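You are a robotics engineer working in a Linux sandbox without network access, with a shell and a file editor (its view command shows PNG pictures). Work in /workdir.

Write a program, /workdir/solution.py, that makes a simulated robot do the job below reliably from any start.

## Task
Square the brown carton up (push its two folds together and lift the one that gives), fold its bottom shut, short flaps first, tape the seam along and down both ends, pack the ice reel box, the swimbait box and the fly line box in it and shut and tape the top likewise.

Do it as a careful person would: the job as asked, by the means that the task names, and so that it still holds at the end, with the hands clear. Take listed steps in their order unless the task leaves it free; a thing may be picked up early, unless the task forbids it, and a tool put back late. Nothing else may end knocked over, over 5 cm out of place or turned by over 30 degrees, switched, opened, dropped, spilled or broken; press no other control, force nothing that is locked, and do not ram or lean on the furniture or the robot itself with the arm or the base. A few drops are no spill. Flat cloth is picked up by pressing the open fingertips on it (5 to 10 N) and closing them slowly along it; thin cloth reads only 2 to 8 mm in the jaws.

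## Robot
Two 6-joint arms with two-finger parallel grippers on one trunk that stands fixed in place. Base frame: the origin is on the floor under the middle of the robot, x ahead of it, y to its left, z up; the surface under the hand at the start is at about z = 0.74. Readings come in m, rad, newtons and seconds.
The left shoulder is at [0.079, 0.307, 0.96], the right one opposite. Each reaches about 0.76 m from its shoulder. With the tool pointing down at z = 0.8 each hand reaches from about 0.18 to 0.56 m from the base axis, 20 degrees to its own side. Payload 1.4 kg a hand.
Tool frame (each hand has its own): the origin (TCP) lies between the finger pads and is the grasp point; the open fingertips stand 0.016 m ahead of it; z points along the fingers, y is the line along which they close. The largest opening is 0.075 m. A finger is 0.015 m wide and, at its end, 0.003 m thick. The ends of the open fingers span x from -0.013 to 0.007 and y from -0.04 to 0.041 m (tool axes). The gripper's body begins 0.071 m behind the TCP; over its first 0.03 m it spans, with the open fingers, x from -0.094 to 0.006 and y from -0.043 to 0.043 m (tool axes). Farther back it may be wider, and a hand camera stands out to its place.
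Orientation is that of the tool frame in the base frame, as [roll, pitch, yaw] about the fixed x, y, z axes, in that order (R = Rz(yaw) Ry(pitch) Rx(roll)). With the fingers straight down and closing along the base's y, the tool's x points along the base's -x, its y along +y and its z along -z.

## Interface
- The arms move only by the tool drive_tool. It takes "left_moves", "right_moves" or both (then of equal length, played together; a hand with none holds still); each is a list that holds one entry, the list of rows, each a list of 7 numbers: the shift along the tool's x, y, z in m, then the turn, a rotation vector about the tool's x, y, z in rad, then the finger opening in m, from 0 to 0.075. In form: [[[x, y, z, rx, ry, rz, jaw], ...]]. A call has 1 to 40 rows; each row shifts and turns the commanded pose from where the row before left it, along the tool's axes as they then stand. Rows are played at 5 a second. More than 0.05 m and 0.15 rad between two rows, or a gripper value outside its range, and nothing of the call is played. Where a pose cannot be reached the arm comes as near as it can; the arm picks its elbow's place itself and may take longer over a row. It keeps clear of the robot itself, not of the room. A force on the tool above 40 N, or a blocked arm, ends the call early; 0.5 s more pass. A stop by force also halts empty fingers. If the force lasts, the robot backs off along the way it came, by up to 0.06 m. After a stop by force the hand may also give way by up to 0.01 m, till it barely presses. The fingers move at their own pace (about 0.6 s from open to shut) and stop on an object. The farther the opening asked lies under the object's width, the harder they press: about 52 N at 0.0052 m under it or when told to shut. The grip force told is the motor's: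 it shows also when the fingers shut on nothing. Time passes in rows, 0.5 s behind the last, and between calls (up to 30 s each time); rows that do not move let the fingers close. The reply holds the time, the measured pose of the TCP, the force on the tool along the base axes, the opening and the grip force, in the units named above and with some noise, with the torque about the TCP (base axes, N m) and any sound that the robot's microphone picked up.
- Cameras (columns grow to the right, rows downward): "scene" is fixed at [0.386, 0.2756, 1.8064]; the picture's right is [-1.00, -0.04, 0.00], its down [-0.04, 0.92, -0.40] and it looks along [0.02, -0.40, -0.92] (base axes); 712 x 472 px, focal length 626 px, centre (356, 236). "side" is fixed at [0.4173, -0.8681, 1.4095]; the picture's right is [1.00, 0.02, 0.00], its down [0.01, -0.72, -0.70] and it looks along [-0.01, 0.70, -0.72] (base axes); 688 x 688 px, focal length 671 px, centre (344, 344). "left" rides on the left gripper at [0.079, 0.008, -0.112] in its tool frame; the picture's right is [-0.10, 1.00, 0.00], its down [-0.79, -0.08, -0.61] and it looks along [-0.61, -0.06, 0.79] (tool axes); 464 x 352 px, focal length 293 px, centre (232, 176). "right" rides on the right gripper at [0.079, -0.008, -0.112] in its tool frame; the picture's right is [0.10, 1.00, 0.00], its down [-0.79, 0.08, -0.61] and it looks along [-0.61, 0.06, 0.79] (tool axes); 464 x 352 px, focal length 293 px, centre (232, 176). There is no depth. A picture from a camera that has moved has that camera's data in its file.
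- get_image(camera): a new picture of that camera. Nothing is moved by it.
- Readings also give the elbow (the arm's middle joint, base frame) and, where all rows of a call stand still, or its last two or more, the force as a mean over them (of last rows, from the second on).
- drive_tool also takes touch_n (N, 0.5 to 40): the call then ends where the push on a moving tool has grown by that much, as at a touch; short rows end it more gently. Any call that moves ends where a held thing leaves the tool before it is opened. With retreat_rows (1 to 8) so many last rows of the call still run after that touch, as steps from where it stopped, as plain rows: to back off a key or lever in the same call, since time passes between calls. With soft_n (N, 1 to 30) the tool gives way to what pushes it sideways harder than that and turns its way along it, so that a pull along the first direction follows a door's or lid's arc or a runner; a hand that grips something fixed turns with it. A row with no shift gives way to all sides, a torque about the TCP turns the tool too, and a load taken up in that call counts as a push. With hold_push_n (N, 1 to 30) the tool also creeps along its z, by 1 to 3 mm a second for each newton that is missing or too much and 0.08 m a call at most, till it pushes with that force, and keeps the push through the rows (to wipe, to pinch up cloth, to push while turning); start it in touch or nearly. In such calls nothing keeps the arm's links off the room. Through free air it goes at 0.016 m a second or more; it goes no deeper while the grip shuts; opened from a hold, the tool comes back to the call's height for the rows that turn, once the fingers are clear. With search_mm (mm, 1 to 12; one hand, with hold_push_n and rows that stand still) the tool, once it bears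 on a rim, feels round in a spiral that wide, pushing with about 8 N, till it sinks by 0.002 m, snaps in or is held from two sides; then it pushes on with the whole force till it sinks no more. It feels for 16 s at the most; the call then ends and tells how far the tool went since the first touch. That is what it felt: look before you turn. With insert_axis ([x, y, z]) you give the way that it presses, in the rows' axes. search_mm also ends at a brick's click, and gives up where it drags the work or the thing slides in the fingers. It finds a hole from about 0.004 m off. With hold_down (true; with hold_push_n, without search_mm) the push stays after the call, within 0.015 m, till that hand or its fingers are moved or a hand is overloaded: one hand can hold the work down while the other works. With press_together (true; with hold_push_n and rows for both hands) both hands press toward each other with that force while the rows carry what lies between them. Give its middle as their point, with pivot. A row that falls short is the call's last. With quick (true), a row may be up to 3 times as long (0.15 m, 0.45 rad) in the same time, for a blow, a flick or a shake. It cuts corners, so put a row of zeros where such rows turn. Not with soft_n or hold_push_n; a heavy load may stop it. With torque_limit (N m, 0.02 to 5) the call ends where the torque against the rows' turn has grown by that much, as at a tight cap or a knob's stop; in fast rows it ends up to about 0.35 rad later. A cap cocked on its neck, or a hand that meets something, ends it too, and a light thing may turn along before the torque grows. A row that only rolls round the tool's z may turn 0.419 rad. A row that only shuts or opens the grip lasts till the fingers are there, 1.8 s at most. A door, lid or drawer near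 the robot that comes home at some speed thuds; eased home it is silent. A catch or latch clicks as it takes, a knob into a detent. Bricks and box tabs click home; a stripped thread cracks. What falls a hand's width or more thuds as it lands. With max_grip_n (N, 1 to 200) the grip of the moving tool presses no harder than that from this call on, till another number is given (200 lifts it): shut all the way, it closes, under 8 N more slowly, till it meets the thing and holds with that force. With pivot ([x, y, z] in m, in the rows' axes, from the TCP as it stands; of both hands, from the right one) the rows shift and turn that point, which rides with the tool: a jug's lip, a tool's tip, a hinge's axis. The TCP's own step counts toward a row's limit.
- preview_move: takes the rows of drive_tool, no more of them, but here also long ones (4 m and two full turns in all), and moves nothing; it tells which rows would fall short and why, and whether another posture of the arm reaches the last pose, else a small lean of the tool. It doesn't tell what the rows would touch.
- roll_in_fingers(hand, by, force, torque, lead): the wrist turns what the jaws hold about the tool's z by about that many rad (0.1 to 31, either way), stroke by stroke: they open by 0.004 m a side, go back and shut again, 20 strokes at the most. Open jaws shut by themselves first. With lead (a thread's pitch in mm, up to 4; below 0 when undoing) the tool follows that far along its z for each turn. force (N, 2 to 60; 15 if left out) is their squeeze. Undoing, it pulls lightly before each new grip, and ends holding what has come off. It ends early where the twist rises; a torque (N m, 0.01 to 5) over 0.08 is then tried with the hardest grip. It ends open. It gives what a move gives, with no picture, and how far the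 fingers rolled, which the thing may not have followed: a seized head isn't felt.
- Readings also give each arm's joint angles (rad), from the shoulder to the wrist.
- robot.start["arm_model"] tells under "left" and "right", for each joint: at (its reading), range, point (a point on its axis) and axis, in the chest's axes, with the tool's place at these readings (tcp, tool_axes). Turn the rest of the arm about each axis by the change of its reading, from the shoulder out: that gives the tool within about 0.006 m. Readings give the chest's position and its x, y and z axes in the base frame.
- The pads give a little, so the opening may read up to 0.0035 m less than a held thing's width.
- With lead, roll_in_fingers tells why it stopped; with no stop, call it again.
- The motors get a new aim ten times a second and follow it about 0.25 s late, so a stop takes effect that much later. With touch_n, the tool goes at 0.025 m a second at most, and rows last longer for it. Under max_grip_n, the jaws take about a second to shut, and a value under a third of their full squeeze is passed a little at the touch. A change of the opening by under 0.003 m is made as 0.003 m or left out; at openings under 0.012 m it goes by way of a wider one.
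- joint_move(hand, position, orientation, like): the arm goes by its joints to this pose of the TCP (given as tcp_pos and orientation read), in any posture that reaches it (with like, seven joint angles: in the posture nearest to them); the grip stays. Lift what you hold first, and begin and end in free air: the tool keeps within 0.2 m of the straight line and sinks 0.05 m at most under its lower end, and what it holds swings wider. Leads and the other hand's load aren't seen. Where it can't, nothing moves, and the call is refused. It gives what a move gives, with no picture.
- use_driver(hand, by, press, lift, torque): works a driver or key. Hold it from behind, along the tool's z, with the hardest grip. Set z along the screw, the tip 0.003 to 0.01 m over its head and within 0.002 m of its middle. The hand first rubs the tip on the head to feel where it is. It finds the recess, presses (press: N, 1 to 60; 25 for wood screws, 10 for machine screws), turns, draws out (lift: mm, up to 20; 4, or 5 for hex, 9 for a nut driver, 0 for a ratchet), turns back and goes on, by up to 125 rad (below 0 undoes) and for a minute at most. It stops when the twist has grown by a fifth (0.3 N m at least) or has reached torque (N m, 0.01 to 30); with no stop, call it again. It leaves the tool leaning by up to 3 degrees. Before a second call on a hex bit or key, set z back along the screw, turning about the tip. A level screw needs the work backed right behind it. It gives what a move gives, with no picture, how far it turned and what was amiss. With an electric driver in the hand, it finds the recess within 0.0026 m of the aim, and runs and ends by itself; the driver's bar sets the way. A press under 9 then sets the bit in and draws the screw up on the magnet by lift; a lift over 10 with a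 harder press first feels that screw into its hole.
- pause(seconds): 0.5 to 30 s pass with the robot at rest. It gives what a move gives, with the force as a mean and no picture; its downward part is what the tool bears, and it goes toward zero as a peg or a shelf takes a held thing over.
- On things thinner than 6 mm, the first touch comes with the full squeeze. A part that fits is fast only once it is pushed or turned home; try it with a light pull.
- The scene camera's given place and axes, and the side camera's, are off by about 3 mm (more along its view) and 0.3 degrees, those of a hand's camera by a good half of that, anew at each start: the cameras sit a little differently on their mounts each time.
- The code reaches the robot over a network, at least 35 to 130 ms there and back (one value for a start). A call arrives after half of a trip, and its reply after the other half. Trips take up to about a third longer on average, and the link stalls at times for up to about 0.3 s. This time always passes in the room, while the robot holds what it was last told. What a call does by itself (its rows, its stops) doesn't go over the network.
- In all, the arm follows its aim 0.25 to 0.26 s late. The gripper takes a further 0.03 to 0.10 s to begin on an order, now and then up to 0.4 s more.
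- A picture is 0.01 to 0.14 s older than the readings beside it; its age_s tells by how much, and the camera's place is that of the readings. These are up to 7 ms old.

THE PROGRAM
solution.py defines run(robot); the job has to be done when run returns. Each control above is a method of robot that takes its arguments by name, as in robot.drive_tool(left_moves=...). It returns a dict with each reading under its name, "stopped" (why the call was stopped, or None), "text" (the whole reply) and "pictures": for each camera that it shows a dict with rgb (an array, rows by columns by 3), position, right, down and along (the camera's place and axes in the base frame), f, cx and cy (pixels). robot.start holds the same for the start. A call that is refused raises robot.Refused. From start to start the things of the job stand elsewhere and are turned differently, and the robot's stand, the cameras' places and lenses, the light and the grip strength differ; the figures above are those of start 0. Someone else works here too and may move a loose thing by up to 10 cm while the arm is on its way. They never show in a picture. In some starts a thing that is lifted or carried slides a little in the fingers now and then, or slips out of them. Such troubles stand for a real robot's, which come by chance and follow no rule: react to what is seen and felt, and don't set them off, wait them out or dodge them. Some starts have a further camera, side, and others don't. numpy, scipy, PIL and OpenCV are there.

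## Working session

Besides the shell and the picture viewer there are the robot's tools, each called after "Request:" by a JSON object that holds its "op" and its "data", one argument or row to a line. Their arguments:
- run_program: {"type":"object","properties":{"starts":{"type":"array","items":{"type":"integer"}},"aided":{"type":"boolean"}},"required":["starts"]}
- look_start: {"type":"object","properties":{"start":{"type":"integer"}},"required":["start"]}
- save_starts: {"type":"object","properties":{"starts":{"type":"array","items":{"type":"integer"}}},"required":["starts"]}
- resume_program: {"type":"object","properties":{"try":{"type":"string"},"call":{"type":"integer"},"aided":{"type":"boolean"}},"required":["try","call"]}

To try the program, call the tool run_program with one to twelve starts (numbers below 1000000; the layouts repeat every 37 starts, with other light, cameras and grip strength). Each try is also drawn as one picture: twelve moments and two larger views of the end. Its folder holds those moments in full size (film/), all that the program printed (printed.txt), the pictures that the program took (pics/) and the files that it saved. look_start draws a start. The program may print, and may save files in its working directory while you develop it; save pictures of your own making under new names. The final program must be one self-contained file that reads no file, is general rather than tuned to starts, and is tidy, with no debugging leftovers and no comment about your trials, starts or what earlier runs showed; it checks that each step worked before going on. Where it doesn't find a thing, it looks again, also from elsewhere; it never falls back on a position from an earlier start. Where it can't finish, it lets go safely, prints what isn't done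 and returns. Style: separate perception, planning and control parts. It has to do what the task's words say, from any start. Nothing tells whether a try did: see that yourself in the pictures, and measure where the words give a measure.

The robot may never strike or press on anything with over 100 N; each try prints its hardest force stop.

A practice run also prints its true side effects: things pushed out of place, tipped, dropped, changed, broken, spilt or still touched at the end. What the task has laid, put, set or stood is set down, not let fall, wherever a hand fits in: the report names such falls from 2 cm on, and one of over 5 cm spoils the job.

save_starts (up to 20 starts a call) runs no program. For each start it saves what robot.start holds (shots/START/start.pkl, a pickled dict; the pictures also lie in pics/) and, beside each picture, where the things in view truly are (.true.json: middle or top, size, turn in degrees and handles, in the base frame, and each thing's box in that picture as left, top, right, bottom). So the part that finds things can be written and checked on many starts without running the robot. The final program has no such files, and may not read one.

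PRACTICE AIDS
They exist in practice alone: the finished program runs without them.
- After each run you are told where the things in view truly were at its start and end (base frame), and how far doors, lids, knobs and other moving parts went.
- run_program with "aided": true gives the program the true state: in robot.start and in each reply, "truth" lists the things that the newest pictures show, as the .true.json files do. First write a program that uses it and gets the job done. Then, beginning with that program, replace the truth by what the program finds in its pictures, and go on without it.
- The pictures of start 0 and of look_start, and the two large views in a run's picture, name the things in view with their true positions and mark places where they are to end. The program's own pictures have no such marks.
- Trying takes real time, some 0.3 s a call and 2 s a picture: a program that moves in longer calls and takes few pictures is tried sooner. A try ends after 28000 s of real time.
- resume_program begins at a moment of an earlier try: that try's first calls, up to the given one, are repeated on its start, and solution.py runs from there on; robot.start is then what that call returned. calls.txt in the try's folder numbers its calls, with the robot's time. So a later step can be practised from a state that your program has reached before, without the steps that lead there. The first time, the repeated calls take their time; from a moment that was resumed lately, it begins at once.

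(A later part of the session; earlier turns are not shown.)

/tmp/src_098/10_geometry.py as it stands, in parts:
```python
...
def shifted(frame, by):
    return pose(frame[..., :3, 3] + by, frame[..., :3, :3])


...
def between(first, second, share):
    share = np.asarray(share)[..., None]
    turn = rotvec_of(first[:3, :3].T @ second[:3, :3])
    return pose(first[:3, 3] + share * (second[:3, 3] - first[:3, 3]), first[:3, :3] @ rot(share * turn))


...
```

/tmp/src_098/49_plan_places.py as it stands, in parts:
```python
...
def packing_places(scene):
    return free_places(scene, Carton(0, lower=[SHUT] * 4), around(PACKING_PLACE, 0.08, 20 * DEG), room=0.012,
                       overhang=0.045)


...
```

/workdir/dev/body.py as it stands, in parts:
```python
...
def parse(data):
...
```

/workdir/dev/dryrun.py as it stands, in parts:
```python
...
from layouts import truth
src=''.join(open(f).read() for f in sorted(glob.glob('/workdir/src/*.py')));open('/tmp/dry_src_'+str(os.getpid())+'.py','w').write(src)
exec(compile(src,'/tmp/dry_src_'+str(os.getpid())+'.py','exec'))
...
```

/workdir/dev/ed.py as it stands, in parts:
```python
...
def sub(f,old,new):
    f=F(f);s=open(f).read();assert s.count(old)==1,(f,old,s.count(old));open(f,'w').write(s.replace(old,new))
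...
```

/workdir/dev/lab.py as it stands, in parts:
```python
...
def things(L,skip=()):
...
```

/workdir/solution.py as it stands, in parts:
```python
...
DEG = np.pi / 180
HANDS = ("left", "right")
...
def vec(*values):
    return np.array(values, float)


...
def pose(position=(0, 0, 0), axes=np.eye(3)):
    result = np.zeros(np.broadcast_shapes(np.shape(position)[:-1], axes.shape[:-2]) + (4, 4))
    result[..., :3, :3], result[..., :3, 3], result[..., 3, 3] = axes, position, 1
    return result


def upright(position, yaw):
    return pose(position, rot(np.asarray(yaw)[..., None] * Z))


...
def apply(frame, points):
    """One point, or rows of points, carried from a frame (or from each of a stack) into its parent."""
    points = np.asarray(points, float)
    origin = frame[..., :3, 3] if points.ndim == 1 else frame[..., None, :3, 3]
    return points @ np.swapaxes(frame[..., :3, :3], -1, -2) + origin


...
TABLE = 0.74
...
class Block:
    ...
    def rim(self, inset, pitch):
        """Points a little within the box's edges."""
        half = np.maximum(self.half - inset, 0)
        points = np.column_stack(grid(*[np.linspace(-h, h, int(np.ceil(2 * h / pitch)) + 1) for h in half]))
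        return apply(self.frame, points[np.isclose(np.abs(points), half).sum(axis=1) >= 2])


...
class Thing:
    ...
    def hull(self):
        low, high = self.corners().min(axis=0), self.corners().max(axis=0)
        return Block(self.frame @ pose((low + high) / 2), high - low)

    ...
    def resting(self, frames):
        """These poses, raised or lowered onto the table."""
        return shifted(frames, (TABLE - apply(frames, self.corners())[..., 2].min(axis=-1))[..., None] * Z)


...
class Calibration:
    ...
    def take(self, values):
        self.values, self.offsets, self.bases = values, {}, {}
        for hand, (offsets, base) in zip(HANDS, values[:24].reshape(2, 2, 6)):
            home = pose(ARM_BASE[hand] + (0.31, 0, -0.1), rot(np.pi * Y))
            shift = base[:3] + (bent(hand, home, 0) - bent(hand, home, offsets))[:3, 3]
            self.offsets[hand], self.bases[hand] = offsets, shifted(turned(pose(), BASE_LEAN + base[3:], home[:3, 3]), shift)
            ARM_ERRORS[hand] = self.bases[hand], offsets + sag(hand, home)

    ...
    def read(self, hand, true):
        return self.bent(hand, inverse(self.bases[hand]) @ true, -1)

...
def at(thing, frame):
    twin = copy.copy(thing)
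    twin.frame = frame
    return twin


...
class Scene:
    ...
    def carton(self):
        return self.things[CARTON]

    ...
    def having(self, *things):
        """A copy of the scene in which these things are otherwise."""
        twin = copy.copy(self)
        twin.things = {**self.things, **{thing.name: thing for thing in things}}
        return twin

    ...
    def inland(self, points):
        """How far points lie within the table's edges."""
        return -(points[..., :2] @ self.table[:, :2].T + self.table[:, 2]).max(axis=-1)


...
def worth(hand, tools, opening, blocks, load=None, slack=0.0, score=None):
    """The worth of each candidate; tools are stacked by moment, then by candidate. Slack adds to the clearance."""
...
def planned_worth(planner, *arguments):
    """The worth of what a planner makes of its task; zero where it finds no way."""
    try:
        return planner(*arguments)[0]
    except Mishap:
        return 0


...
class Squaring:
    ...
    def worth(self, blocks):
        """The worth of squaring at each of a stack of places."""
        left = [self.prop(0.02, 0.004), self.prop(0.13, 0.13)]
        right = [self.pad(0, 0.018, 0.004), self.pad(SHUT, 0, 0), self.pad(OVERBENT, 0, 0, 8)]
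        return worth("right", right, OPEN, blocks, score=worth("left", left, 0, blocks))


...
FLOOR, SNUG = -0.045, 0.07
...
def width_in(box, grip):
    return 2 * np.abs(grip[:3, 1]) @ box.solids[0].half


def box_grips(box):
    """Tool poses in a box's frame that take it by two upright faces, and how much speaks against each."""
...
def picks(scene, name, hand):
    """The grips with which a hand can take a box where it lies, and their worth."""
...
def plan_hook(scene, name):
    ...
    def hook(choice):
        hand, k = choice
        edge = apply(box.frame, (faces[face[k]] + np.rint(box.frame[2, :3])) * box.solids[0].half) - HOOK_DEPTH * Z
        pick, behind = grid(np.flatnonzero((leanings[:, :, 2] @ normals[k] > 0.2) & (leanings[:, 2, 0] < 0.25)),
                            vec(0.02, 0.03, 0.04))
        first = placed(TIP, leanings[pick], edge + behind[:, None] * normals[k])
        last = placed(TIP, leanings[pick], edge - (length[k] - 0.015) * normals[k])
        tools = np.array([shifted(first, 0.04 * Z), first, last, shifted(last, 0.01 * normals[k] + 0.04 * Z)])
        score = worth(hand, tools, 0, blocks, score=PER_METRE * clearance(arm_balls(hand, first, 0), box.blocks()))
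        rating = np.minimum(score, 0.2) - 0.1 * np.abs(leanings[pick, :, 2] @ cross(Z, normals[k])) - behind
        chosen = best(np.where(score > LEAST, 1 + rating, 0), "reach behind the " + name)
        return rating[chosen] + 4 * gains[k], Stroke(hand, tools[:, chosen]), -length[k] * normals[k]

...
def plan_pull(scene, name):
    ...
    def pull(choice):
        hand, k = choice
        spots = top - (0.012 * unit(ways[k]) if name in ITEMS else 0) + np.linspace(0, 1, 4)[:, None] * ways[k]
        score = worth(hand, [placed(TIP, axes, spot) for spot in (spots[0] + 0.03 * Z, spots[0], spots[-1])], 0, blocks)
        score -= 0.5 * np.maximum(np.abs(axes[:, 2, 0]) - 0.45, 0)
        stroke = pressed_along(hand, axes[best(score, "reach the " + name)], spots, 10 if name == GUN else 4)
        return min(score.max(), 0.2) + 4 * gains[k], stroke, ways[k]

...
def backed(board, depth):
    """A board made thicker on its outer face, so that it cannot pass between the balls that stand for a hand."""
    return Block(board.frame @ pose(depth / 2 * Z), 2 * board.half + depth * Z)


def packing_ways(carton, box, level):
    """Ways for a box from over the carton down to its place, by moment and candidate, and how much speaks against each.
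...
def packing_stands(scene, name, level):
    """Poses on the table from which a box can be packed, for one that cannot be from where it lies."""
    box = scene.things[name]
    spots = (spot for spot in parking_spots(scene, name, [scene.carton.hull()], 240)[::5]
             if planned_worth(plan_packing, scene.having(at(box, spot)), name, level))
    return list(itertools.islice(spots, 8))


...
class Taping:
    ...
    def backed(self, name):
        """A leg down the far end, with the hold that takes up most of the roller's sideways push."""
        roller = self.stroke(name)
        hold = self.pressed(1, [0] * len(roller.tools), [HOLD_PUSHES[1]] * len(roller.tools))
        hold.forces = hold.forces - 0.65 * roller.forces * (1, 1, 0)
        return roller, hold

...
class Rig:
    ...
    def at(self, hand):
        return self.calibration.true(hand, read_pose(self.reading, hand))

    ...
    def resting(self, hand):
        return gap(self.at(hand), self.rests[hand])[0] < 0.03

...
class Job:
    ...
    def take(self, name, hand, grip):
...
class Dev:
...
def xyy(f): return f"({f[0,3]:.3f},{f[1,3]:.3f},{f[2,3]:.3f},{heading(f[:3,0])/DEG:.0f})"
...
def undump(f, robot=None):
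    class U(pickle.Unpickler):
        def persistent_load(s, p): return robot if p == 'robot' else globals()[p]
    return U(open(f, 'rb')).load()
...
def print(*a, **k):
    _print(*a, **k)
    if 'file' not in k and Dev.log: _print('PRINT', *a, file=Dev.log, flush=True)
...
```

```bash
cd /workdir && cat src/49_plan_places.py | sed -n 1,58p; sed -n 72,90p src/49_plan_places.py; cat > /tmp/a.py <<'EOF'
exec(open('/workdir/solution.py').read()); Dev.log=open('/dev/null','w')
job=undump('/workdir/runs/099_start90/state_10.pkl')[0]; job.rig.calibration.take(job.rig.calibration.values)
s=job.scene; name='fly line box'
for n,t in s.things.items(): print(n, xyy(t.frame))
for h in HANDS:
    g,sc,c=picks(s,name,h); print(h,len(g),sc.max() if len(g) else None)
P=packing_places(s); print(len(P),[xyy(p) for p in P[:12]])
pl=functools.partial(plan_packing,name=name,level=FLOOR)
print('now',planned_worth(pl,s))
for f in s.carton.resting(P[::len(P)//20+1]): print(xyy(f), round(planned_worth(pl,s.having(at(s.carton,f))),3))
print(len(packing_stands(s,name,FLOOR)))
EOF
python3 /tmp/a.py
```

```text
# ----------------------------------------------------------------------------------------------
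# Planning: the places on the table at which both arms can do each part of the work
# ----------------------------------------------------------------------------------------------

SQUARING_PLACE = upright(vec(0.41, -0.06, TABLE), -105 * DEG)
LYING_PLACE = upright(vec(0.425, -0.11, TABLE), -113 * DEG)
TAPING_PLACE = upright(vec(0.425, -0.19, TABLE), -45 * DEG)
ROLLING_PLACE = upright(vec(0.425, -0.09, TABLE), -95 * DEG)
PACKING_PLACE = upright(vec(0.335, 0.075, TABLE), -44 * DEG)
WORK_AREA = Block(pose((0.36, -0.18, TABLE)), (0.44, 0.66, 0.2))


def around(place, shift, turn):
    """Places near one, the nearest first."""
    steps = np.linspace(-1, 1, 9)
    x, y, yaw = grid(shift * steps, shift * steps, turn * steps[::2])
    order = np.argsort(np.hypot(x, y) + 0.15 * np.abs(yaw), kind="stable")
    return shifted(place @ upright(vec(0, 0, 0), yaw), np.column_stack([x, y, 0 * x]))[order]


def free_places(scene, carton, places, attitude=np.eye(3), room=0.025, overhang=0.015):
    """The carton's poses at those places where it has the table under it and keeps clear of other things."""
    frames = carton.resting(places @ pose(axes=attitude))
    rim = apply(frames, at(carton, pose()).hull().rim(0, 0.03))
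    rooms = clearance(with_radii(rim, np.zeros(rim.shape[1])), scene.blocks(CARTON) + TRUNK)
    free = rooms > np.clip(rooms.max() - 0.003, 0, room)
    support = scene.inland(rim).min(axis=1) + overhang
    return some(frames[free & (support > min(0, support[free].max(initial=-0.03) - 0.01))], "for the carton")


def either_way(frames):
    """Each pose and its half turn about the vertical."""
    return np.array([frame @ upright(vec(0, 0, 0), turn) for frame in frames for turn in (0, np.pi)])


def around_right(place, shift, turn, rate):
    """Places near one; the nearer to the robot they are, the more they are turned for the right arm's sake."""
    places = around(place, shift, turn)
    return places @ upright(vec(0, 0, 0), -rate * np.maximum(place[0, 3] - places[:, 0, 3], 0))


def taping_places(scene):
    return free_places(scene.without(*ITEMS), Carton(0), around_right(TAPING_PLACE, 0.06, 10 * DEG, 4))


def packing_places(scene):
    return free_places(scene, Carton(0, lower=[SHUT] * 4), around(PACKING_PLACE, 0.08, 20 * DEG), room=0.012,
                       overhang=0.045)


def needed_room(scene, squaring_place):
    """The blocks of air that the carton and the hands will take up."""
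    blocks = [WORK_AREA, Block(packing_places(scene.without(*ITEMS))[0], (0.26, 0.19, 0.3))]
    if scene.carton.is_flat():
        sweep = between(scene.carton.place() @ FLAT_MIDDLE, squaring_place @ FLAT_MIDDLE, np.linspace(0, 1, 6))
        blocks += [Block(frame, np.add(FLAT_SIZE, 0.04)) for frame in sweep]
    return blocks

def best_place(scene, places, planner):
    """Of the carton's present pose and some places spread widely, the one that suits a piece of work best."""
    frames = [scene.carton.frame, *scene.carton.resting(places[::len(places) // 20 + 1])]
    worths = vec(*[planned_worth(planner, scene.having(at(scene.carton, frame))) for frame in frames])
    return frames[np.argmax(np.minimum(worths, 0.16) - 0.3 * gap(np.array(frames), frames[0])[0])]


def rolling_places(scene):
    """Poses for a carton that stands on its open end, from which it can be rolled onto its side."""
    return free_places(scene, scene.carton, around(ROLLING_PLACE, 0.04, 8 * DEG), rot(np.pi * X), room=0.012)


def lying_places(scene):
    """Poses for a lying carton, with the end at work toward the robot, at which the right hand can take a flap."""
    places = around_right(LYING_PLACE, 0.072, 4 * DEG, 2.5)
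    return free_places(scene, scene.carton, places, rot(SHUT * X), room=0.008, overhang=0.06)


def plan_lay_down(scene):
brown carton (0.414,0.034,0.792,-63)
leaflet (0.800,-0.171,0.740,4)
tape gun (0.546,-0.546,0.769,31)
fly line box (0.537,0.224,0.757,-104)
swimbait box (0.461,0.351,0.755,163)
left 100 0.2682410919655439
right 0 None
11 ['(0.415,0.015,0.792,-54)', '(0.415,0.075,0.792,-64)', '(0.415,0.055,0.792,-64)', '(0.415,0.095,0.792,-64)', '(0.415,-0.005,0.792,-54)', '(0.415,0.035,0.792,-64)', '(0.415,0.115,0.792,-64)', '(0.415,0.015,0.792,-64)', '(0.415,0.135,0.792,-64)', '(0.415,-0.005,0.792,-64)', '(0.415,0.155,0.792,-64)']
now 0
(0.415,0.015,0.792,-54) 0
(0.415,0.075,0.792,-64) 0
(0.415,0.055,0.792,-64) 0
(0.415,0.095,0.792,-64) 0
(0.415,-0.005,0.792,-54) 0
(0.415,0.035,0.792,-64) 0
(0.415,0.115,0.792,-64) 0
(0.415,0.015,0.792,-64) 0
(0.415,0.135,0.792,-64) 0
(0.415,-0.005,0.792,-64) 0
(0.415,0.155,0.792,-64) 0
0
```

```bash
cd /workdir && cat > /tmp/a.py <<'EOF'
exec(open('/workdir/solution.py').read()); Dev.log=open('/dev/null','w')
job=undump('/workdir/runs/099_start90/state_10.pkl')[0]; job.rig.calibration.take(job.rig.calibration.values)
s=job.scene; name='fly line box'
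print(s.table.round(3))
box=s.things[name]
grips,costs=box_grips(box)
def w(frame,hand='left',name=name,level=FLOOR):
    carton=at(s.carton,frame)
    blocks=[backed(b,0.02) for b in carton.blocks()]
    ways,against=packing_ways(carton,box,level)
    way, grip = np.nonzero(np.abs((ways[-1, :, None] @ grips)[..., 2, 0]) < 0.25)
    tools = ways[::-1, way] @ grips[grip]
    return worth(hand, tools, width_in(box, grips[0]) + 0.006, blocks, slack=0.001).max()
t=time.time()
for x in (0.375,0.415,0.44):
  print('x',x)
  for y in (-0.03,0.02,0.07,0.12,0.17):
    o=''
    for yaw in (-24,-44,-54,-64,-80,-95):
        f=s.carton.resting(upright(vec(x,y,TABLE),yaw*DEG)); rim=apply(f,at(s.carton,pose()).hull().rim(0,0.03))
        o+=f" {yaw}:{w(f):5.2f}/{1000*s.inland(rim).min():4.0f}"
    print(' y',y,o,flush=True)
print(time.time()-t)
EOF
python3 /tmp/a.py; grep -h "LOC brown" runs/09[3-8]_start{16,53}/log.txt 2>/dev/null | wc -l; ls runs | grep -E "start(16|53|90)$"
```

```text
[[ 1.    -0.    -0.99 ]
 [-1.     0.01   0.336]
 [-0.949  0.316  0.206]
 [-0.075  0.997 -0.391]
 [-0.707  0.707 -0.035]
 [-0.986 -0.164  0.229]
 [-0.263 -0.965 -0.698]
 [ 0.05   0.999 -0.488]
 [ 0.707  0.707 -0.997]
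 [-0.707 -0.707 -0.311]
 [-0.97  -0.243  0.162]
 [-0.044 -0.999 -0.837]
 [ 0.707 -0.707 -1.308]
 [-0.    -1.    -0.88 ]]
x 0.375
 y -0.03  -24: 0.08/ -99 -44:-0.00/ -99 -54:-0.00/ -93 -64:-0.00/ -83 -80:-0.00/ -59 -95:-0.00/ -48
 y 0.02  -24: 0.11/ -99 -44: 0.08/-100 -54: 0.08/ -94 -64: 0.06/ -84 -80:-0.00/ -60 -95: 0.03/ -48
 y 0.07  -24: 0.14/-100 -44: 0.10/-100 -54: 0.09/ -94 -64: 0.08/ -84 -80: 0.06/ -60 -95: 0.06/ -49
 y 0.12  -24: 0.14/-100 -44: 0.11/-101 -54: 0.10/ -95 -64: 0.09/ -85 -80: 0.07/ -61 -95: 0.07/ -50
 y 0.17  -24: 0.15/-101 -44: 0.11/-101 -54: 0.11/ -95 -64: 0.10/ -85 -80: 0.12/ -61 -95: 0.06/ -50
x 0.415
 y -0.03  -24:-0.00/ -59 -44:-0.00/ -59 -54:-0.00/ -53 -64:-0.01/ -43 -80:-0.16/ -19 -95:-0.00/  -8
 y 0.02  -24: 0.08/ -59 -44:-0.00/ -60 -54:-0.00/ -54 -64:-0.00/ -44 -80:-0.00/ -20 -95:-0.00/  -8
 y 0.07  -24: 0.10/ -60 -44: 0.08/ -60 -54: 0.06/ -54 -64: 0.02/ -44 -80:-0.00/ -20 -95: 0.01/  -9
 y 0.12  -24: 0.11/ -60 -44: 0.09/ -61 -54: 0.08/ -55 -64: 0.06/ -45 -80: 0.06/ -21 -95: 0.02/ -10
 y 0.17  -24: 0.11/ -61 -44: 0.10/ -61 -54: 0.08/ -55 -64: 0.07/ -45 -80: 0.08/ -21 -95: 0.02/ -10
x 0.44
 y -0.03  -24:-0.00/ -34 -44:-0.00/ -34 -54:-0.08/ -28 -64:-0.18/ -18 -80:-0.13/   6 -95:-0.13/  17
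 y 0.02  -24:-0.00/ -34 -44:-0.00/ -35 -54:-0.00/ -29 -64:-0.01/ -19 -80:-0.02/   5 -95:-0.04/  17
 y 0.07  -24: 0.08/ -35 -44:-0.00/ -35 -54:-0.00/ -29 -64:-0.00/ -19 -80:-0.00/   5 -95:-0.01/  16
 y 0.12  -24: 0.10/ -35 -44: 0.06/ -36 -54: 0.05/ -30 -64:-0.00/ -20 -80: 0.03/   4 -95:-0.00/  15
 y 0.17  -24: 0.10/ -36 -44: 0.08/ -36 -54: 0.06/ -30 -64: 0.06/ -20 -80: 0.03/   4 -95:-0.00/  15
21.003965854644775
14
083_start16
084_start16
090_start16
092_start53
093_start53
094_start53
095_start53
096_start53
097_start53
098_start90
099_start90
```

```bash
cd /workdir && cat > /tmp/e.py <<'EOF'
exec(open('/workdir/dev/ed.py').read())
sub('49','overhang=0.045)','overhang=0.064)')
sub('46','''        tools = np.array([shifted(first, 0.04 * Z), first, last, shifted(last, 0.01 * normals[k] + 0.04 * Z)])
''','''        tools = np.array([shifted(first, 0.04 * Z), *(between(first, last, share) for share in np.linspace(0, 1, 5)),
                          shifted(last, 0.01 * normals[k] + 0.04 * Z)])
''')
sub('46','''for spot in (spots[0] + 0.03 * Z, spots[0], spots[-1])], 0, blocks)''','''for spot in (spots[0] + 0.03 * Z, *spots)], 0, blocks)''')
EOF
python3 /tmp/e.py; grep -n "^def between" -A8 src/10_geometry.py; bash dev/mk.sh NO_SIDE=1; cat > /tmp/a.py <<'EOF'
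exec(open('/workdir/solution.py').read()); Dev.log=open('/dev/null','w')
seen={}
for f in sorted(glob.glob('/workdir/runs/0[89]*/state_9.pkl'))[::-1]:
    k=int(f.split('start')[1].split('/')[0])%37
    if k in seen: continue
    try: job=undump(f)[0]
    except Exception as e: continue
    seen[k]=1
    s=job.scene; 
    xs=np.arange(0.1,0.5,0.005); near=xs[np.argmax(s.inland(np.column_stack([xs,0*xs+0.075,0*xs]))>0)]
    ys=np.arange(0.2,0.9,0.005); left=ys[np.argmax(s.inland(np.column_stack([0*ys+0.42,ys,0*ys]))<0)]
    P=packing_places(s)
    print(k,f[14:26],f'near {near:.3f} left {left:.3f}',len(P),xyy(P[0]),'at',xyy(s.carton.frame))
EOF
python3 /tmp/a.py | sort -k4 -n
```

```text
96:def between(first, second, share):
97-    share = np.asarray(share)[..., None]
98-    turn = rotvec_of(first[:3, :3].T @ second[:3, :3])
99-    return pose(first[:3, 3] + share * (second[:3, 3] - first[:3, 3]), first[:3, :3] @ rot(share * turn))
100-
101-
102-def gap(first, second):
103-    """Distance and angle between two poses."""
104-    cosine = (np.sum(first[..., :3, :3] * second[..., :3, :3], axis=(-1, -2)) - 1) / 2
13 098_start50/ near 0.150 left 0.430 170 (0.335,0.075,0.792,-44) at (0.338,0.071,0.792,136)
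17 083_start17/ near 0.150 left 0.500 167 (0.335,0.075,0.792,-44) at (0.440,0.041,0.792,-89)
2 098_start39/ near 0.150 left 0.465 170 (0.335,0.075,0.792,-44) at (0.340,0.077,0.792,135)
31 092_start68/ near 0.150 left 0.385 193 (0.335,0.075,0.792,-44) at (0.335,0.073,0.792,137)
7 098_start44/ near 0.150 left 0.390 139 (0.335,0.075,0.792,-44) at (0.339,0.072,0.792,136)
26 099_start63/ near 0.160 left 0.415 169 (0.335,0.075,0.792,-44) at (0.349,0.080,0.792,136)
11 083_start11/ near 0.200 left 0.530 176 (0.335,0.075,0.792,-44) at (0.426,0.020,0.792,-89)
15 083_start15/ near 0.200 left 0.545 240 (0.335,0.075,0.792,-44) at (0.439,0.017,0.792,-87)
22 099_start59/ near 0.200 left 0.545 156 (0.335,0.075,0.792,-44) at (0.336,0.073,0.792,136)
28 099_start65/ near 0.200 left 0.595 158 (0.335,0.075,0.792,-44) at (0.316,0.035,0.792,135)
4 098_start41/ near 0.200 left 0.385 164 (0.335,0.075,0.792,-44) at (0.342,0.076,0.792,135)
5 098_start42/ near 0.200 left 0.580 137 (0.335,0.075,0.792,-44) at (0.339,0.079,0.792,135)
25 099_start62/ near 0.205 left 0.495 162 (0.335,0.075,0.792,-44) at (0.339,0.076,0.792,135)
30 099_start67/ near 0.205 left 0.440 138 (0.335,0.075,0.792,-44) at (0.338,0.074,0.792,135)
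20 099_start57/ near 0.210 left 0.475 185 (0.335,0.075,0.792,-44) at (0.339,0.074,0.792,135)
32 092_start69/ near 0.220 left 0.375 147 (0.335,0.075,0.792,-44) at (0.337,0.074,0.792,135)
27 099_start64/ near 0.235 left 0.430 112 (0.335,0.075,0.792,-44) at (0.335,0.073,0.792,136)
0 098_start37/ near 0.250 left 0.385 153 (0.335,0.075,0.792,-44) at (0.359,0.077,0.792,136)
1 098_start38/ near 0.250 left 0.435 136 (0.335,0.075,0.792,-44) at (0.356,0.077,0.792,136)
10 081_start10/ near 0.250 left 0.425 148 (0.335,0.075,0.792,-44) at (0.437,0.022,0.792,-88)
14 083_start14/ near 0.250 left 0.485 115 (0.335,0.075,0.792,-44) at (0.441,0.041,0.792,-89)
18 089_start18/ near 0.250 left 0.575 170 (0.335,0.075,0.792,-44) at (0.361,0.073,0.792,137)
21 099_start58/ near 0.250 left 0.440 157 (0.335,0.075,0.792,-44) at (0.358,0.075,0.792,138)
24 099_start61/ near 0.250 left 0.535 133 (0.335,0.075,0.792,-44) at (0.357,0.075,0.792,135)
33 099_start70/ near 0.250 left 0.490 152 (0.335,0.075,0.792,-44) at (0.362,0.086,0.792,136)
35 090_start35/ near 0.250 left 0.385 129 (0.335,0.055,0.792,-44) at (0.353,0.069,0.792,137)
9 081_start9/s near 0.250 left 0.475 145 (0.335,0.075,0.792,-44) at (0.438,0.013,0.792,-91)
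23 099_start60/ near 0.260 left 0.460 147 (0.335,0.075,0.792,-44) at (0.359,0.075,0.792,136)
36 092_start73/ near 0.295 left 0.540 105 (0.375,0.075,0.792,-44) at (0.381,0.011,0.792,116)
12 098_start49/ near 0.300 left 0.405 82 (0.375,0.075,0.792,-44) at (0.401,0.076,0.792,135)
19 092_start56/ near 0.300 left 0.550 79 (0.375,0.075,0.792,-44) at (0.396,0.075,0.792,135)
29 092_start66/ near 0.300 left 0.380 98 (0.375,0.075,0.792,-44) at (0.406,0.049,0.792,127)
3 098_start40/ near 0.300 left 0.560 112 (0.375,0.075,0.792,-44) at (0.403,0.074,0.792,135)
34 088_start34/ near 0.300 left 0.435 95 (0.375,0.075,0.792,-44) at (0.397,0.077,0.792,136)
6 098_start43/ near 0.300 left 0.495 125 (0.375,0.075,0.792,-44) at (0.383,0.055,0.792,116)
8 081_start8/s near 0.300 left 0.435 102 (0.375,0.075,0.792,-44) at (0.436,0.018,0.792,-88)
16 099_start90/ near 0.340 left 0.425 26 (0.415,0.055,0.792,-44) at (0.415,0.011,0.792,125)
```

```bash
cd /workdir && cat src/43_plan_flat.py | sed -n 55,119p; sed -n 118,150p runs/099_start59/log.txt | grep -v "fit \|travel" | cut -c1-250
```

```text
        strokes = [pressed_along(hand, axes[pick[chosen[hand]]], spots[hand][:, chosen[hand]], 9 if flat else 5)
                   for hand in HANDS]
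        plans.append((min(score, 0.2) + 0.15 * share, strokes, way[-1]))
        if score > 0.15:
            break
    if not plans:
        raise NoWay("the arms find no way to slide the carton")
    return max(plans, key=lambda plan: plan[0])[1:]


class Squaring:
    """The left hand props one fold; a pad of the open right hand pushes the other fold and swings it up and over."""

    def __init__(self, place, opened):
        self.place, self.opened = place, opened
        self.levels = dict.fromkeys(HANDS, 0.0)

    def prop(self, back, height):
        axes = tool_axes(swung(-Z, X, 35 * DEG), -Y)
        return self.place @ placed(TIP, axes, vec(-FOLD - back, 0, self.levels["left"] + height))

    def pad(self, angle, out, up, tilt=20):
        """The pad's edge at an offset from the fold, as that stands with the walls opened by this angle."""
        spot = FOLD * X + SHORT_WALL * swung(X, Z, angle) + vec(out, 0, self.levels["right"] + up)
        return self.place @ placed(PAD_EDGE, tool_axes(swung(-Z, -X, tilt * DEG), -Y), spot)

    def beside(self, height):
        """Both hands a little outside the folds of the flat carton."""
        return {"left": self.prop(0.02, height), "right": self.pad(0, 0.018, height)}

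    def lift(self):
        """Both hands' strokes, from beside the folds till the walls stand upright. All slack is taken up first."""
        angles = vec(0, 0, 0, 6, 10, 15, 22, 30, 40, 50, 60, 70, 80, 90) * DEG
        angles = np.maximum(angles, self.opened)
        squeeze = np.interp(angles / DEG, (6, 10, 15, 22, 30, 50), (26, 14, 6, 4, 2, 0))
        squeeze *= np.append((0, 0.15), np.ones(len(angles) - 2))
        depths = np.append((0.011, 0.009), np.full(len(angles) - 2, 0.006))
        pads = [self.pad(angle, -depth, NOTCH - SHORT_WALL * np.sin(FLAT)) for angle, depth in zip(angles, depths)]
        props = [self.prop(0.02, 0.001), self.prop(0.004, 0.001)] + [self.prop(0.004, 0)] * (len(pads) + 1)
        pads = np.concatenate([[self.pad(angles[0], 0.018, NOTCH - SHORT_WALL * np.sin(FLAT))] * 3, pads])
        squeeze = np.append(np.zeros(3), squeeze)[:, None]
        down = 8 * (np.arange(len(pads)) > 1)[:, None] * Z
        toward = unit(apply(self.place, -FOLD * X) - apply(pads, PAD_EDGE))
        return [Stroke("left", props, 0.85 * squeeze * self.place[:3, 0] - down),
                Stroke("right", pads, squeeze * toward, PAD_EDGE)]

    def steady(self):
        """The pad bears down on the upper corner, so that the carton stays put without the left hand."""
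        return self.pad(88 * DEG, -0.002, BOARD - 0.016)

    def overbend(self):
        """The creases spring back, so the corner is taken far beyond upright."""
        return [self.pad(angle, -0.002, BOARD - 0.012, 8) for angle in np.linspace(93 * DEG, OVERBENT, 8)]

    def release(self):
        back = [self.pad(angle * DEG, -0.002, BOARD - 0.009, 8) for angle in (135, 120, 105, 95, 85, 75)]
        return back + [self.pad(75 * DEG, 0.01, 0.04, 8)]

    def worth(self, blocks):
        """The worth of squaring at each of a stack of places."""
        left = [self.prop(0.02, 0.004), self.prop(0.13, 0.13)]
        right = [self.pad(0, 0.018, 0.004), self.pad(SHUT, 0, 0), self.pad(OVERBENT, 0, 0, 8)]
        return worth("right", right, OPEN, blocks, score=worth("left", left, 0, blocks))


[98 186s] square:2865 | l[0.436 0.104 0.748] e[-1. -2.  1.] 0.3d F[-1.  2.  5.] g0 f0:table-7 | r[ 0.354 -0.271  0.766] e[0. 2. 4.] 0.4d F[-1. -1.  7.] g75 f0:table-3 w2 b 0 -0 0 0 t 0 0 0 0 @0.415,-0.033,0.742 y-103 t0
[99 190s]    ! ['stopped in row 15 (left hand): the force on the tool passed its limit at 40 N (the readings are from after the stop); the commanded pose is now the measured one']
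PRINT trying again: stopped in row 15 (left hand): the force on the tool passed its limit at 40 N (the readings are from after the stop); the commanded pose is now the measured one
[100 191s] withdraw:2452 | l[0.435 0.096 0.749] e[ 0. -0.  0.] 0.0d F[2. 3. 5.] g0 f1:lw+1 f0:table-6 | r[ 0.366 -0.217  0.79 ] e[-1.  0. -0.] 0.1d F[ 0. -0. -0.] g75 w2 b 0 -0 0 0 t 0 0 0 0 @0.418,-0.021,0.742 y-103 t0
[101 193s] withdraw:2461 | l[0.439 0.119 0.831] e[-2. -2. -4.] 0.5d F[-0. -0. -0.] g0 w2 b 0 -0 0 0 t 0 0 0 0 @0.417,-0.022,0.742 y-102 t0
[102 195s] withdraw:2461 | r[ 0.366 -0.217  0.879] e[ 0.  1. -1.] 0.0d F[ 0. -0. -0.] g75 w2 b 0 -0 0 0 t 0 0 0 0 @0.417,-0.022,0.742 y-102 t0
[106 201s] LOC brown carton (0.400,-0.095,0.746,-102) ['sc'] err[-0.9  0.6 -0.2] +0.2d lean-88.0 up[0. 0. 0. 0.]  w2 b 0? -0 0? 0 t 0? 0 0? 0 @0.417,-0.022,0.742 y-102 t0
[111 206s] LOC brown carton (0.401,-0.096,0.746,-103) ['ri', 'sc'] err[ 0.2 -0.7 -0.2] +0.1d lean-88.0 up[0. 0. 0. 0.]  w2 b 0 -0 0 0 t 0? 0 0 0 @0.417,-0.022,0.742 y-102 t0
[113 208s]    find tape gun 6 73 0.08 2
[113 208s]    find tape gun 5 54 0.09 2
[118 215s]    find tape gun 4 53 0.08 2
[118 215s]    find tape gun 4 53 0.08 1
[121 220s]    find tape gun 62 97 0.64 3
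```

```bash
cd /workdir && cat > dev/lint.py <<'EOF'
import ast,re,glob,collections
src=''.join(open(f).read() for f in sorted(glob.glob('/workdir/src/*.py')))
tree=ast.parse(src)
words=collections.Counter(re.findall(r'[A-Za-z_]\w*',re.sub(r'""".*?"""|#[^\n]*','',src,flags=re.S)))
names=set()
for n in ast.walk(tree):
    if isinstance(n,(ast.FunctionDef,ast.ClassDef)): names.add(n.name)
    if isinstance(n,(ast.Import,ast.ImportFrom)): names|={a.asname or a.name for a in n.names}
    if isinstance(n,ast.Attribute) and isinstance(n.ctx,ast.Store): names.add(n.attr)
for n in tree.body:
    if isinstance(n,ast.Assign):
        names|={m.id for t in n.targets for m in ast.walk(t) if isinstance(m,ast.Name)}
print('unused',sorted(n for n in names if words[n]<2 and not n.startswith('__')))
for f in ast.walk(tree):
    if isinstance(f,ast.FunctionDef):
        st={m.id for m in ast.walk(f) if isinstance(m,ast.Name) and isinstance(m.ctx,ast.Store)}|{a.arg for a in f.args.args}
        ld={m.id for m in ast.walk(f) if isinstance(m,ast.Name) and isinstance(m.ctx,ast.Load)}
        u=st-ld-{'_','self'}
        if u: print('local unused',f.name,u)
L=src.split('\n'); print(len(L),'lines; >120:',sum(len(l)>120 for l in L),'>125:',sum(len(l)>125 for l in L), 'max',max(map(len,L)))
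tops=collections.Counter(n.name for n in tree.body if isinstance(n,(ast.FunctionDef,ast.ClassDef)))
print('dups',[k for k,v in tops.items() if v>1])
EOF
python3 dev/lint.py; cat runs/099_start*/printed.txt | grep -i -A1 warn | sort | uniq -c | head; cat src/10_geometry.py src/20_arm.py
```

```text
unused ['wrap']
local unused sliding_ways {'hand'}
3191 lines; >120: 43 >125: 19 max 131
dups []
import contextlib
import copy
import functools
import itertools
import re

import cv2
import numpy as np
from scipy import ndimage
from scipy.linalg import block_diag
from scipy.spatial import ConvexHull
from scipy.spatial.transform import Rotation

# ----------------------------------------------------------------------------------------------
# Geometry: poses are 4 x 4 matrices in the base frame (or stacks of them), lengths in m, angles in rad
# ----------------------------------------------------------------------------------------------

X, Y, Z = np.eye(3)
DEG = np.pi / 180
HANDS = ("left", "right")
SIDE = {"left": 1.0, "right": -1.0}
OTHER = {"left": "right", "right": "left"}


def vec(*values):
    return np.array(values, float)


def unit(v):
    return v / np.linalg.norm(v, axis=-1, keepdims=True)


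def dot(a, b):
    return np.sum(a * b, axis=-1)


def cross(a, b):
    return a[..., [1, 2, 0]] * b[..., [2, 0, 1]] - a[..., [2, 0, 1]] * b[..., [1, 2, 0]]


def wrap(angle, period=2 * np.pi):
    return (angle + period / 2) % period - period / 2


def swung(first, second, angle):
    """The direction that lies so far from the first toward the second, which is square to it."""
    angle = np.asarray(angle)[..., None]
    return np.cos(angle) * first + np.sin(angle) * second


def heading(direction):
    return np.arctan2(direction[..., 1], direction[..., 0])


def rot(rotvec):
    rotvec = np.asarray(rotvec, float)
    if rotvec.ndim == 1:
        return cv2.Rodrigues(rotvec)[0]
    return Rotation.from_rotvec(rotvec.reshape(-1, 3)).as_matrix().reshape(rotvec.shape + (3,))


def rotvec_of(matrix):
    return Rotation.from_matrix(matrix[:3, :3]).as_rotvec()


def pose(position=(0, 0, 0), axes=np.eye(3)):
    result = np.zeros(np.broadcast_shapes(np.shape(position)[:-1], axes.shape[:-2]) + (4, 4))
    result[..., :3, :3], result[..., :3, 3], result[..., 3, 3] = axes, position, 1
    return result


def upright(position, yaw):
    return pose(position, rot(np.asarray(yaw)[..., None] * Z))


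def inverse(frame):
    axes = np.swapaxes(frame[..., :3, :3], -1, -2)
    return pose(-dot(axes, frame[..., None, :3, 3]), axes)


def apply(frame, points):
    """One point, or rows of points, carried from a frame (or from each of a stack) into its parent."""
    points = np.asarray(points, float)
    origin = frame[..., :3, 3] if points.ndim == 1 else frame[..., None, :3, 3]
    return points @ np.swapaxes(frame[..., :3, :3], -1, -2) + origin


def shifted(frame, by):
    return pose(frame[..., :3, 3] + by, frame[..., :3, :3])


def turned(frame, rotvec, about):
    return pose(about, rot(rotvec)) @ shifted(frame, -np.asarray(about))


def between(first, second, share):
    share = np.asarray(share)[..., None]
    turn = rotvec_of(first[:3, :3].T @ second[:3, :3])
    return pose(first[:3, 3] + share * (second[:3, 3] - first[:3, 3]), first[:3, :3] @ rot(share * turn))


def gap(first, second):
    """Distance and angle between two poses."""
    cosine = (np.sum(first[..., :3, :3] * second[..., :3, :3], axis=(-1, -2)) - 1) / 2
    return np.linalg.norm(second[..., :3, 3] - first[..., :3, 3], axis=-1), np.arccos(np.clip(cosine, -1, 1))


def tool_axes(along, toward_camera):
    """Tool orientation with the fingers along one direction and the tool's x nearest to another."""
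    y = unit(cross(along, toward_camera))
    z = np.broadcast_to(unit(along), y.shape)
    return np.stack([cross(y, z), y, z], axis=-1)


def placed(point, axes, at):
    """The pose with these axes that brings one of its own points to a place."""
    return pose(at - dot(axes, np.asarray(point)[..., None, :]), axes)


def grid(*ranges):
    """All combinations of the values, as one flat array for each range."""
    return [values.ravel() for values in np.meshgrid(*ranges, indexing="ij")]


# ----------------------------------------------------------------------------------------------
# The arm's kinematics
# ----------------------------------------------------------------------------------------------

ARM_BASE = {"left": vec(0.06, 0.3, 0.96), "right": vec(0.06, -0.3, 0.96)}
SHOULDER_OFFSET, UPPER_ARM, FOREARM, FOREARM_BEND, WRIST_LINK = 0.02, 0.264, 0.2522, 0.2403, 0.074
WRIST_IN_TOOL = vec(-0.044, 0, -0.1663)
TIP = vec(-0.003, 0, 0.016)
JOINT_LOW = vec(-2.58, -1.535, 0.30, -1.535, -1.535, -2.059)
JOINT_HIGH = vec(2.58, 2.059, 3.054, 1.535, 1.535, 2.059)
SERVO_GIVE = 1 / vec(320, 400, 300, 15, 15, 15)
LINK_GIVE = vec(1.5, 1.7, 0.7, 8, 8, 8) / 1000
LINK_MASSES = vec(1.0, 1.0, 0.35, 0.35, 0.6)
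# The pose of each arm's base and the angles of its joints, beside what the readings take them for; set by the calibration.
ARM_ERRORS = dict.fromkeys(HANDS, (np.eye(4), np.zeros(6)))


def arm_posture(hand, tool):
    """Joint angles (yaw, shoulder, elbow, wrist pitch, wrist yaw, roll) and the arm's corner points."""
    centre = apply(tool, WRIST_IN_TOOL)
    yaw = heading(centre - ARM_BASE[hand])
    out = swung(X, Y, yaw)
    along = tool[..., :3, 2]
    pitch = np.arctan2(dot(along, out), along[..., 2]) % (2 * np.pi)
    link, axis = swung(Z, out, pitch), swung(Z, out, pitch - np.pi / 2)
    wrist_yaw = np.arctan2(dot(cross(link, along), axis), dot(link, along))
    roll = np.arctan2(dot(tool[..., :3, 1], axis), -dot(tool[..., :3, 0], axis))
    shoulder = ARM_BASE[hand] + SHOULDER_OFFSET * out
    wrist = centre - WRIST_LINK * link
    span = wrist - shoulder
    cosine = (dot(span, span) - UPPER_ARM ** 2 - FOREARM ** 2) / (2 * UPPER_ARM * FOREARM)
    bend = np.arccos(np.clip(cosine, -1, 1))
    lift = np.arctan2(dot(span, out), span[..., 2]) - np.arctan2(FOREARM * np.sin(bend),
                                                                 UPPER_ARM + FOREARM * np.cos(bend))
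    elbow = shoulder + UPPER_ARM * swung(Z, out, lift)
    bend = bend + FOREARM_BEND
    joints = [yaw, lift, bend - 2 * np.maximum(cosine - 1, 0), pitch - lift - bend, wrist_yaw, roll]
    return np.stack(joints, axis=-1), (shoulder, elbow, wrist, centre)


def reach_margin(hand, tool):
    """How far the nearest joint is from its end; below zero where the pose is out of reach."""
    base, offsets = ARM_ERRORS[hand]
    joints = arm_posture(hand, inverse(base) @ tool)[0] - offsets
    return np.minimum(joints - JOINT_LOW, JOINT_HIGH - joints).min(axis=-1)


def arm_forward(hand, joints):
    """Tool pose for these joint angles, with a point on each joint's axis and the axes."""
    yaw, lift, bend, wrist_pitch, wrist_yaw, roll = np.moveaxis(joints, -1, 0)
    out = swung(X, Y, yaw)
    across = cross(Z, out)
    pitch = lift + bend + wrist_pitch
    link, axis = swung(Z, out, pitch), swung(Z, out, pitch - np.pi / 2)
    shoulder = ARM_BASE[hand] + SHOULDER_OFFSET * out
    elbow = shoulder + UPPER_ARM * swung(Z, out, lift)
    wrist = elbow + FOREARM * swung(Z, out, lift + bend - FOREARM_BEND)
    centre = wrist + WRIST_LINK * link
    along = swung(link, cross(axis, link), wrist_yaw)
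    axes = tool_axes(along, swung(-axis, cross(axis, along), roll))
    points = np.stack([shoulder - SHOULDER_OFFSET * out, shoulder, elbow, wrist, centre, centre], axis=-2)
    turns = np.stack([Z + 0 * out, across, across, across, axis, along], axis=-2)
    return placed(WRIST_IN_TOOL, axes, centre), points, turns


def joint_torques(hand, tool, force, point=TIP):
    _, points, turns = arm_forward(hand, arm_posture(hand, tool)[0])
    return dot(cross(turns, apply(tool, point)[..., None, :] - points), np.asarray(force)[..., None, :])


def bent(hand, tool, change):
    """The tool's pose after small changes of the joint angles."""
    return arm_forward(hand, arm_posture(hand, tool)[0] + change)[0]


def pressing(hand, tool, force, point=TIP):
    """The pose to command so that the soft arm holds the tool here while its point pushes with a force."""
    return bent(hand, tool, joint_torques(hand, tool, force, point) * (SERVO_GIVE + LINK_GIVE))


def sag(hand, tool):
    """How far the arm's own weight bends each joint, unseen by the motors."""
    _, points, turns = arm_forward(hand, arm_posture(hand, tool)[0])
    shoulder, elbow, wrist, centre = np.moveaxis(points, -2, 0)[1:5]
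    middles = [(shoulder + elbow) / 2, (elbow + wrist) / 2, 0.3 * wrist + 0.7 * centre, centre,
               apply(tool, (-0.044, 0, -0.09))]
    torques = sum(-9.81 * mass * cross(turns, middle[..., None, :] - points)[..., 2] * (np.arange(6) < link + 2)
                  for link, (mass, middle) in enumerate(zip(LINK_MASSES, middles)))
    return torques * LINK_GIVE
```

```bash
cd /workdir && grep -n "def sliding_ways" -A14 src/45_plan_carry.py; grep -n "sliding_ways" src/*.py; grep -n "class Pads" -A12 src/*.py; awk 'length>120{print FILENAME":"FNR": "$0}' src/*.py; cat dev/dryrun.py | head -60
```

```text
19:def sliding_ways(hand, carton, grips, goal):
20-    """For each grip, the carton's way along the table."""
21-    return np.repeat(carry_way(carton, goal, 0.002)[:, None], len(grips), axis=1)
22-
23-
24-def swinging_ways(hand, carton, grips, goal, lift=0.04):
25-    """For each grip, a way through the air on which the arm's joints turn evenly."""
26-    ends = [arm_posture(hand, shifted(frame, lift * Z) @ grips)[0] for frame in (carton.frame, goal)]
27-    ways = arm_forward(hand, np.linspace(*ends, 17))[0] @ inverse(grips)
28-    return shifted(carton.resting(ways), lift * Z)
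29-
30-
31-def plan_pinch(scene, goals, ways_to=sliding_ways):
32-    """The worth, the hand, its grip on an upper flap, where it comes from, and the carton's way to one of the goals.
33-
src/45_plan_carry.py:19:def sliding_ways(hand, carton, grips, goal):
src/45_plan_carry.py:31:def plan_pinch(scene, goals, ways_to=sliding_ways):
src/45_plan_carry.py:57:class Pads:
src/45_plan_carry.py-58-    """Candidate poses that set a pad of the open hand on a wall, so near its edge that the other finger is beyond it.
src/45_plan_carry.py-59-
src/45_plan_carry.py-60-    The carton hangs between two pads as from a stiff hinge. They take it by the corner that stays uppermost
src/45_plan_carry.py-61-    in a roll, and turn with it only till it would tip by itself.
src/45_plan_carry.py-62-    """
src/45_plan_carry.py-63-
src/45_plan_carry.py-64-    SHARES = np.clip(np.arange(-1, 10) / 8, 0, 1)
src/45_plan_carry.py-65-
src/45_plan_carry.py-66-    def __init__(self, scene, hand, side, up):
src/45_plan_carry.py-67-        carton = scene.carton
src/45_plan_carry.py-68-        round_about, tilt, finger = grid(np.arange(0, 360, 10) * DEG, np.arange(25, 51, 5) * DEG, vec(-1, 1))
src/45_plan_carry.py-69-        inward = swung(cross(Z, side), Z, round_about)
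src/20_arm.py:14: # The pose of each arm's base and the angles of its joints, beside what the readings take them for; set by the calibration.
src/22_shapes.py:178:         return min(self, self.half_turned(), key=lambda twin: gap(twin.frame, frame)[1] - 4 * twin.frame[2, :3] @ frame[2, :3])
src/22_shapes.py:203:                  [handle, nose] + disc(ROLL, 0.054, 0.058, strips=3), [plate] + disc(ROLL - 0.004 * Z, 0.052, 0.044, strips=3))
src/25_clearance.py:94:         need = np.min([least + 0.25 * np.maximum(gap(tools, end)[0] - 0.03, -0.008)[:, None] for end, least in tight], axis=0)
src/30_vision.py:80:                 likeness = cv2.morphologyEx(likeness, cv2.MORPH_CLOSE, cv2.getStructuringElement(cv2.MORPH_ELLIPSE, (9, 9)))
src/32_finding.py:42:             self.offsets[hand], self.bases[hand] = offsets, shifted(turned(pose(), BASE_LEAN + base[3:], home[:3, 3]), shift)
src/32_finding.py:77:             values = adjust(misses, 0.15 * np.concatenate([line.weights for line in lines]), values, spread, within / 3, drifts)
src/32_finding.py:142:         values = adjust(misses, 0.15 * np.concatenate([line.weights for line in lines]), values, spread, within / 3, drifts)
src/32_finding.py:147:     """Points along the sides and the far or near end of boards, the direction that leaves the board there, and its normal."""
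src/32_finding.py:163:         contrast += card * np.minimum(2.5 * np.abs(shade) + 1 - sample(view.like("card"), outside), 1) - 0.3 * (1 - card)
src/32_finding.py:192:         score += weight * (edge_evidence(view, *own, hiding + others).sum(axis=1) - seen_through(view, flaps, hiding + others) / 2)
src/32_finding.py:206:             looks = np.dstack([sample(view.chroma, view.project(points)), 0.5 * np.log(sample(view.light, view.project(points)))])
src/32_finding.py:209:                               np.linalg.norm(np.median(looks[:, 2:6], axis=1) - looks[:, side].mean(axis=1), axis=1), np.nan)
src/32_finding.py:224:     scores = np.concatenate([sum(view.lookup(vote, view.project(apply(part, points))).sum(axis=-1) for view, vote in votes)
src/32_finding.py:274:     """How much of the place of the gun's roll, as far as its plate leaves that in sight, has the colours of tape and hub."""
src/32_finding.py:276:     points, plate = apply(gun.frame, np.vstack([ring - 0.018 * Z, ring + 0.018 * Z])), moved(gun.frame, gun.screens[:1], 0.004)
src/32_finding.py:284:     fits = [refined(views, guess, hiding, NARROWING[thing.name in ITEMS:]) for guess in guesses(views, thing, attitudes)]
src/44_plan_flaps.py:102:             score = worth(hand, [ride @ grips], 0.012, scene.blocks(CARTON) + stage.without_flap(index), slack=0.002, score=score)
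src/44_plan_flaps.py:104:         return tools, worth(hand, tools[-1:], PINCH_OPENING, scene.blocks(CARTON) + stages[-1].blocks(), slack=0.004, score=score)
src/44_plan_flaps.py:114:         return score, [Clasp(each, way[:2]) for each, way in ways.items()], {each: way[2:] for each, way in ways.items()}
src/45_plan_carry.py:81:         self.score = worth(hand, [carton.frame @ self.hovers[0]], OPEN, self.blocks + [carton.hull()], score=AMPLE * fits)
src/45_plan_carry.py:85:         coming, leaving = ([way[end] @ poses[end] for poses in (self.hovers, self.besides, self.grips)] for end in (0, -1))
src/46_plan_items.py:9: PACKING = {"ice reel box": upright(0.031 * Y, 0), "fly line box": upright(-0.032 * Y, 0), "swimbait box": upright(0 * Y, SHUT)}
src/46_plan_items.py:38:     room = np.minimum(clearance(balls[:, PALM], [TABLE_BLOCK] + box.blocks()), clearance(balls, [scene.carton.hull()]) - 0.005)
src/46_plan_items.py:65:     free = (worth(hand, [tools, shifted(tools, HOVER * Z)], OPEN, blocks, slack=0.006) > 0) & (room > 0.015 * (distance > 0.01))
src/46_plan_items.py:90:     return 10 * np.minimum(room, 0.015) - np.linalg.norm(middles - (GUN_HANDY if name == GUN else BOX_HANDY)[:2], axis=1)
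src/46_plan_items.py:116:     return best_plan(hook, itertools.product(HANDS, some(np.flatnonzero(gains > staying + 0.01), f"to draw the {name} to")))[1:]
src/46_plan_items.py:154:     lean, half_turn, dip, shift = grid(np.sign(spot[1, 3]) * vec(8, 12, 16)[:3 if spot[1, 3] else 1] * DEG, vec(0, np.pi),
src/47_plan_gun.py:81:     goal, grip = best(np.append(np.where(score > LEAST, rating, 0), np.zeros((1, len(grips))), axis=0), "move the " + GUN)
src/49_plan_places.py:65:     """Whether the left hand can well take a box once the open carton stands at its packing place, or a little nearer."""
src/60_rig.py:58:         aims = {hand: np.concatenate([[self.sent[hand]], self.calibration.read(hand, self.bearing(hand, np.array(path)))])
src/60_rig.py:137:             return np.stack([*(clearance(balls, group) for group in groups), own_room(balls), spacing(balls, other) - 0.03], -1)
src/60_rig.py:184:                 way = plan_withdrawal(scene, hand, self.at(hand), self.gap(hand), self.balls(OTHER[hand]), self.load(hand))
src/62_lookout.py:63:         """Find a thing anywhere. Where these views don't show it, look again and from elsewhere; it may have moved since.
src/62_lookout.py:77:             elif fit.hits > FEW_POINTS / 3 and len(hints) < 3 and all(gap(hint, fit.thing.frame)[0] > 0.1 for hint in hints):
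src/62_lookout.py:203:             return np.sum(view.clear_to(points, carton.blocks()) & (sample(view.like(colour), view.project(points)) > 0.5)) > 8
src/70_job.py:144:         self.park(lambda name: intrusion(self.scene.things[name], needed_room(self.scene, self.squaring_place)) < leeway)
src/70_job.py:264:         """Plan work on the carton at the first of some places; if the arms are cramped there, at the best of the others."""
src/70_job.py:284:         self.achieve(lambda: not self.raised(LONGS, BENT), lambda: self.shut_long(self.raised(LONGS, BENT)[0]), attempts=7)
src/70_job.py:326:         self.rig.follow({stroke.hand: shift @ [*stroke.tools[:back - 1:-1], leaves[stroke.hand]] for stroke in strokes}, 0.06)
src/70_job.py:392:         self.achieve(is_home, lambda: self.shift_gun(gun_spots(self.scene, around(self.gun_home, 0.016, 12 * DEG), 0.003)[::5]),
src/70_job.py:429:         for opening, height, push in ((OPEN, 0.04, 0), (0.06, 0.028, 5), (0.04, 0.013, 10), (HOLD_OPENING, 0, HOLD_PUSHES[0])):
src/70_job.py:467:             hand, grip, way = self.plan_at(packing_places(scene), functools.partial(plan_packing, name=name, level=level),
"""dryrun.py K.. : plan the whole job with perfect perception and a perfect robot"""
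import sys,glob,time,pickle,traceback,io,os
sys.path[:0]=['/workdir/dev']
from fake import Fake
from layouts import truth
src=''.join(open(f).read() for f in sorted(glob.glob('/workdir/src/*.py')));open('/tmp/dry_src_'+str(os.getpid())+'.py','w').write(src)
exec(compile(src,'/tmp/dry_src_'+str(os.getpid())+'.py','exec'))
np.set_printoptions(precision=3,suppress=True,linewidth=200)
LEAF=pickle.load(open('/workdir/dev/leaf.pkl','rb'));LAY=pickle.load(open('/workdir/dev/lay.pkl','rb')) if os.path.exists('/workdir/dev/lay.pkl') else {}
TAB=pickle.load(open("/workdir/dev/table.pkl","rb"))
def xyy(f): return f"({f[0,3]:.3f},{f[1,3]:.3f},{heading(f[:3,0])/DEG:.0f})"
def survey(self):
    s=self.scene;T=truth(K);x,y,a=LEAF[K];s.put(at(leaflet(),upright(vec(x,y,TABLE),a)));c=T['brown carton']
    near,gun=LAY.get(K,(.25,(.44,-.5)))
    s.table=TAB[K];ys=np.arange(0,.8,.005);left=ys[s.inland(np.column_stack([ys*0+.45,ys]))>0].max()
    s.table=np.array([[-1,0,near],[0,1,-left],[1,0,-1.],[0,-1,-.8]])
    s.put(Carton(frame=lying(upright(vec(*c['centre'][:2],TABLE),c['yaw']*DEG),FLAT)))
    for n in ITEMS: s.put(at(item(n),upright(vec(*T[n]['centre']),T[n]['yaw']*DEG)))
    s.put(at(tape_gun(),upright(vec(*gun,.769),10*DEG)));self.rig.rest(*HANDS)
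Lookout.survey=survey;Lookout.locate=lambda s,name,views,*a:s.scene.things[name];Lookout.glance=lambda *a:True;Lookout.inspect_flaps=lambda s,h,f=(),a=0:s.scene.put(s.scene.carton.folded(f,a));Rig.view=lambda *a:None
Rig.gap=lambda s,h: s.fake_gap[h] if s.openings[h]==0 and h in s.fake_gap else s.openings[h]
Rig.fake_gap={}
exec(open('/workdir/dev/dry_extra.py').read())
for K in map(int,sys.argv[1:]) if len(sys.argv)>1 else range(37):
    robot=Fake(K);job=Job(robot);o=f'{K:2}';t=time.time();notes=[]
    for i,(name,step) in enumerate(job.steps()):
        try: step()
        except Exception as e:
            o+=f' FAIL {name}: {e}'
            if not isinstance(e,Mishap):traceback.print_exc()
            break
    print(o,*notes,f"| {robot.r['clock']:.0f}s {robot.n} calls, cpu {time.time()-t:.0f}s",flush=True)
```

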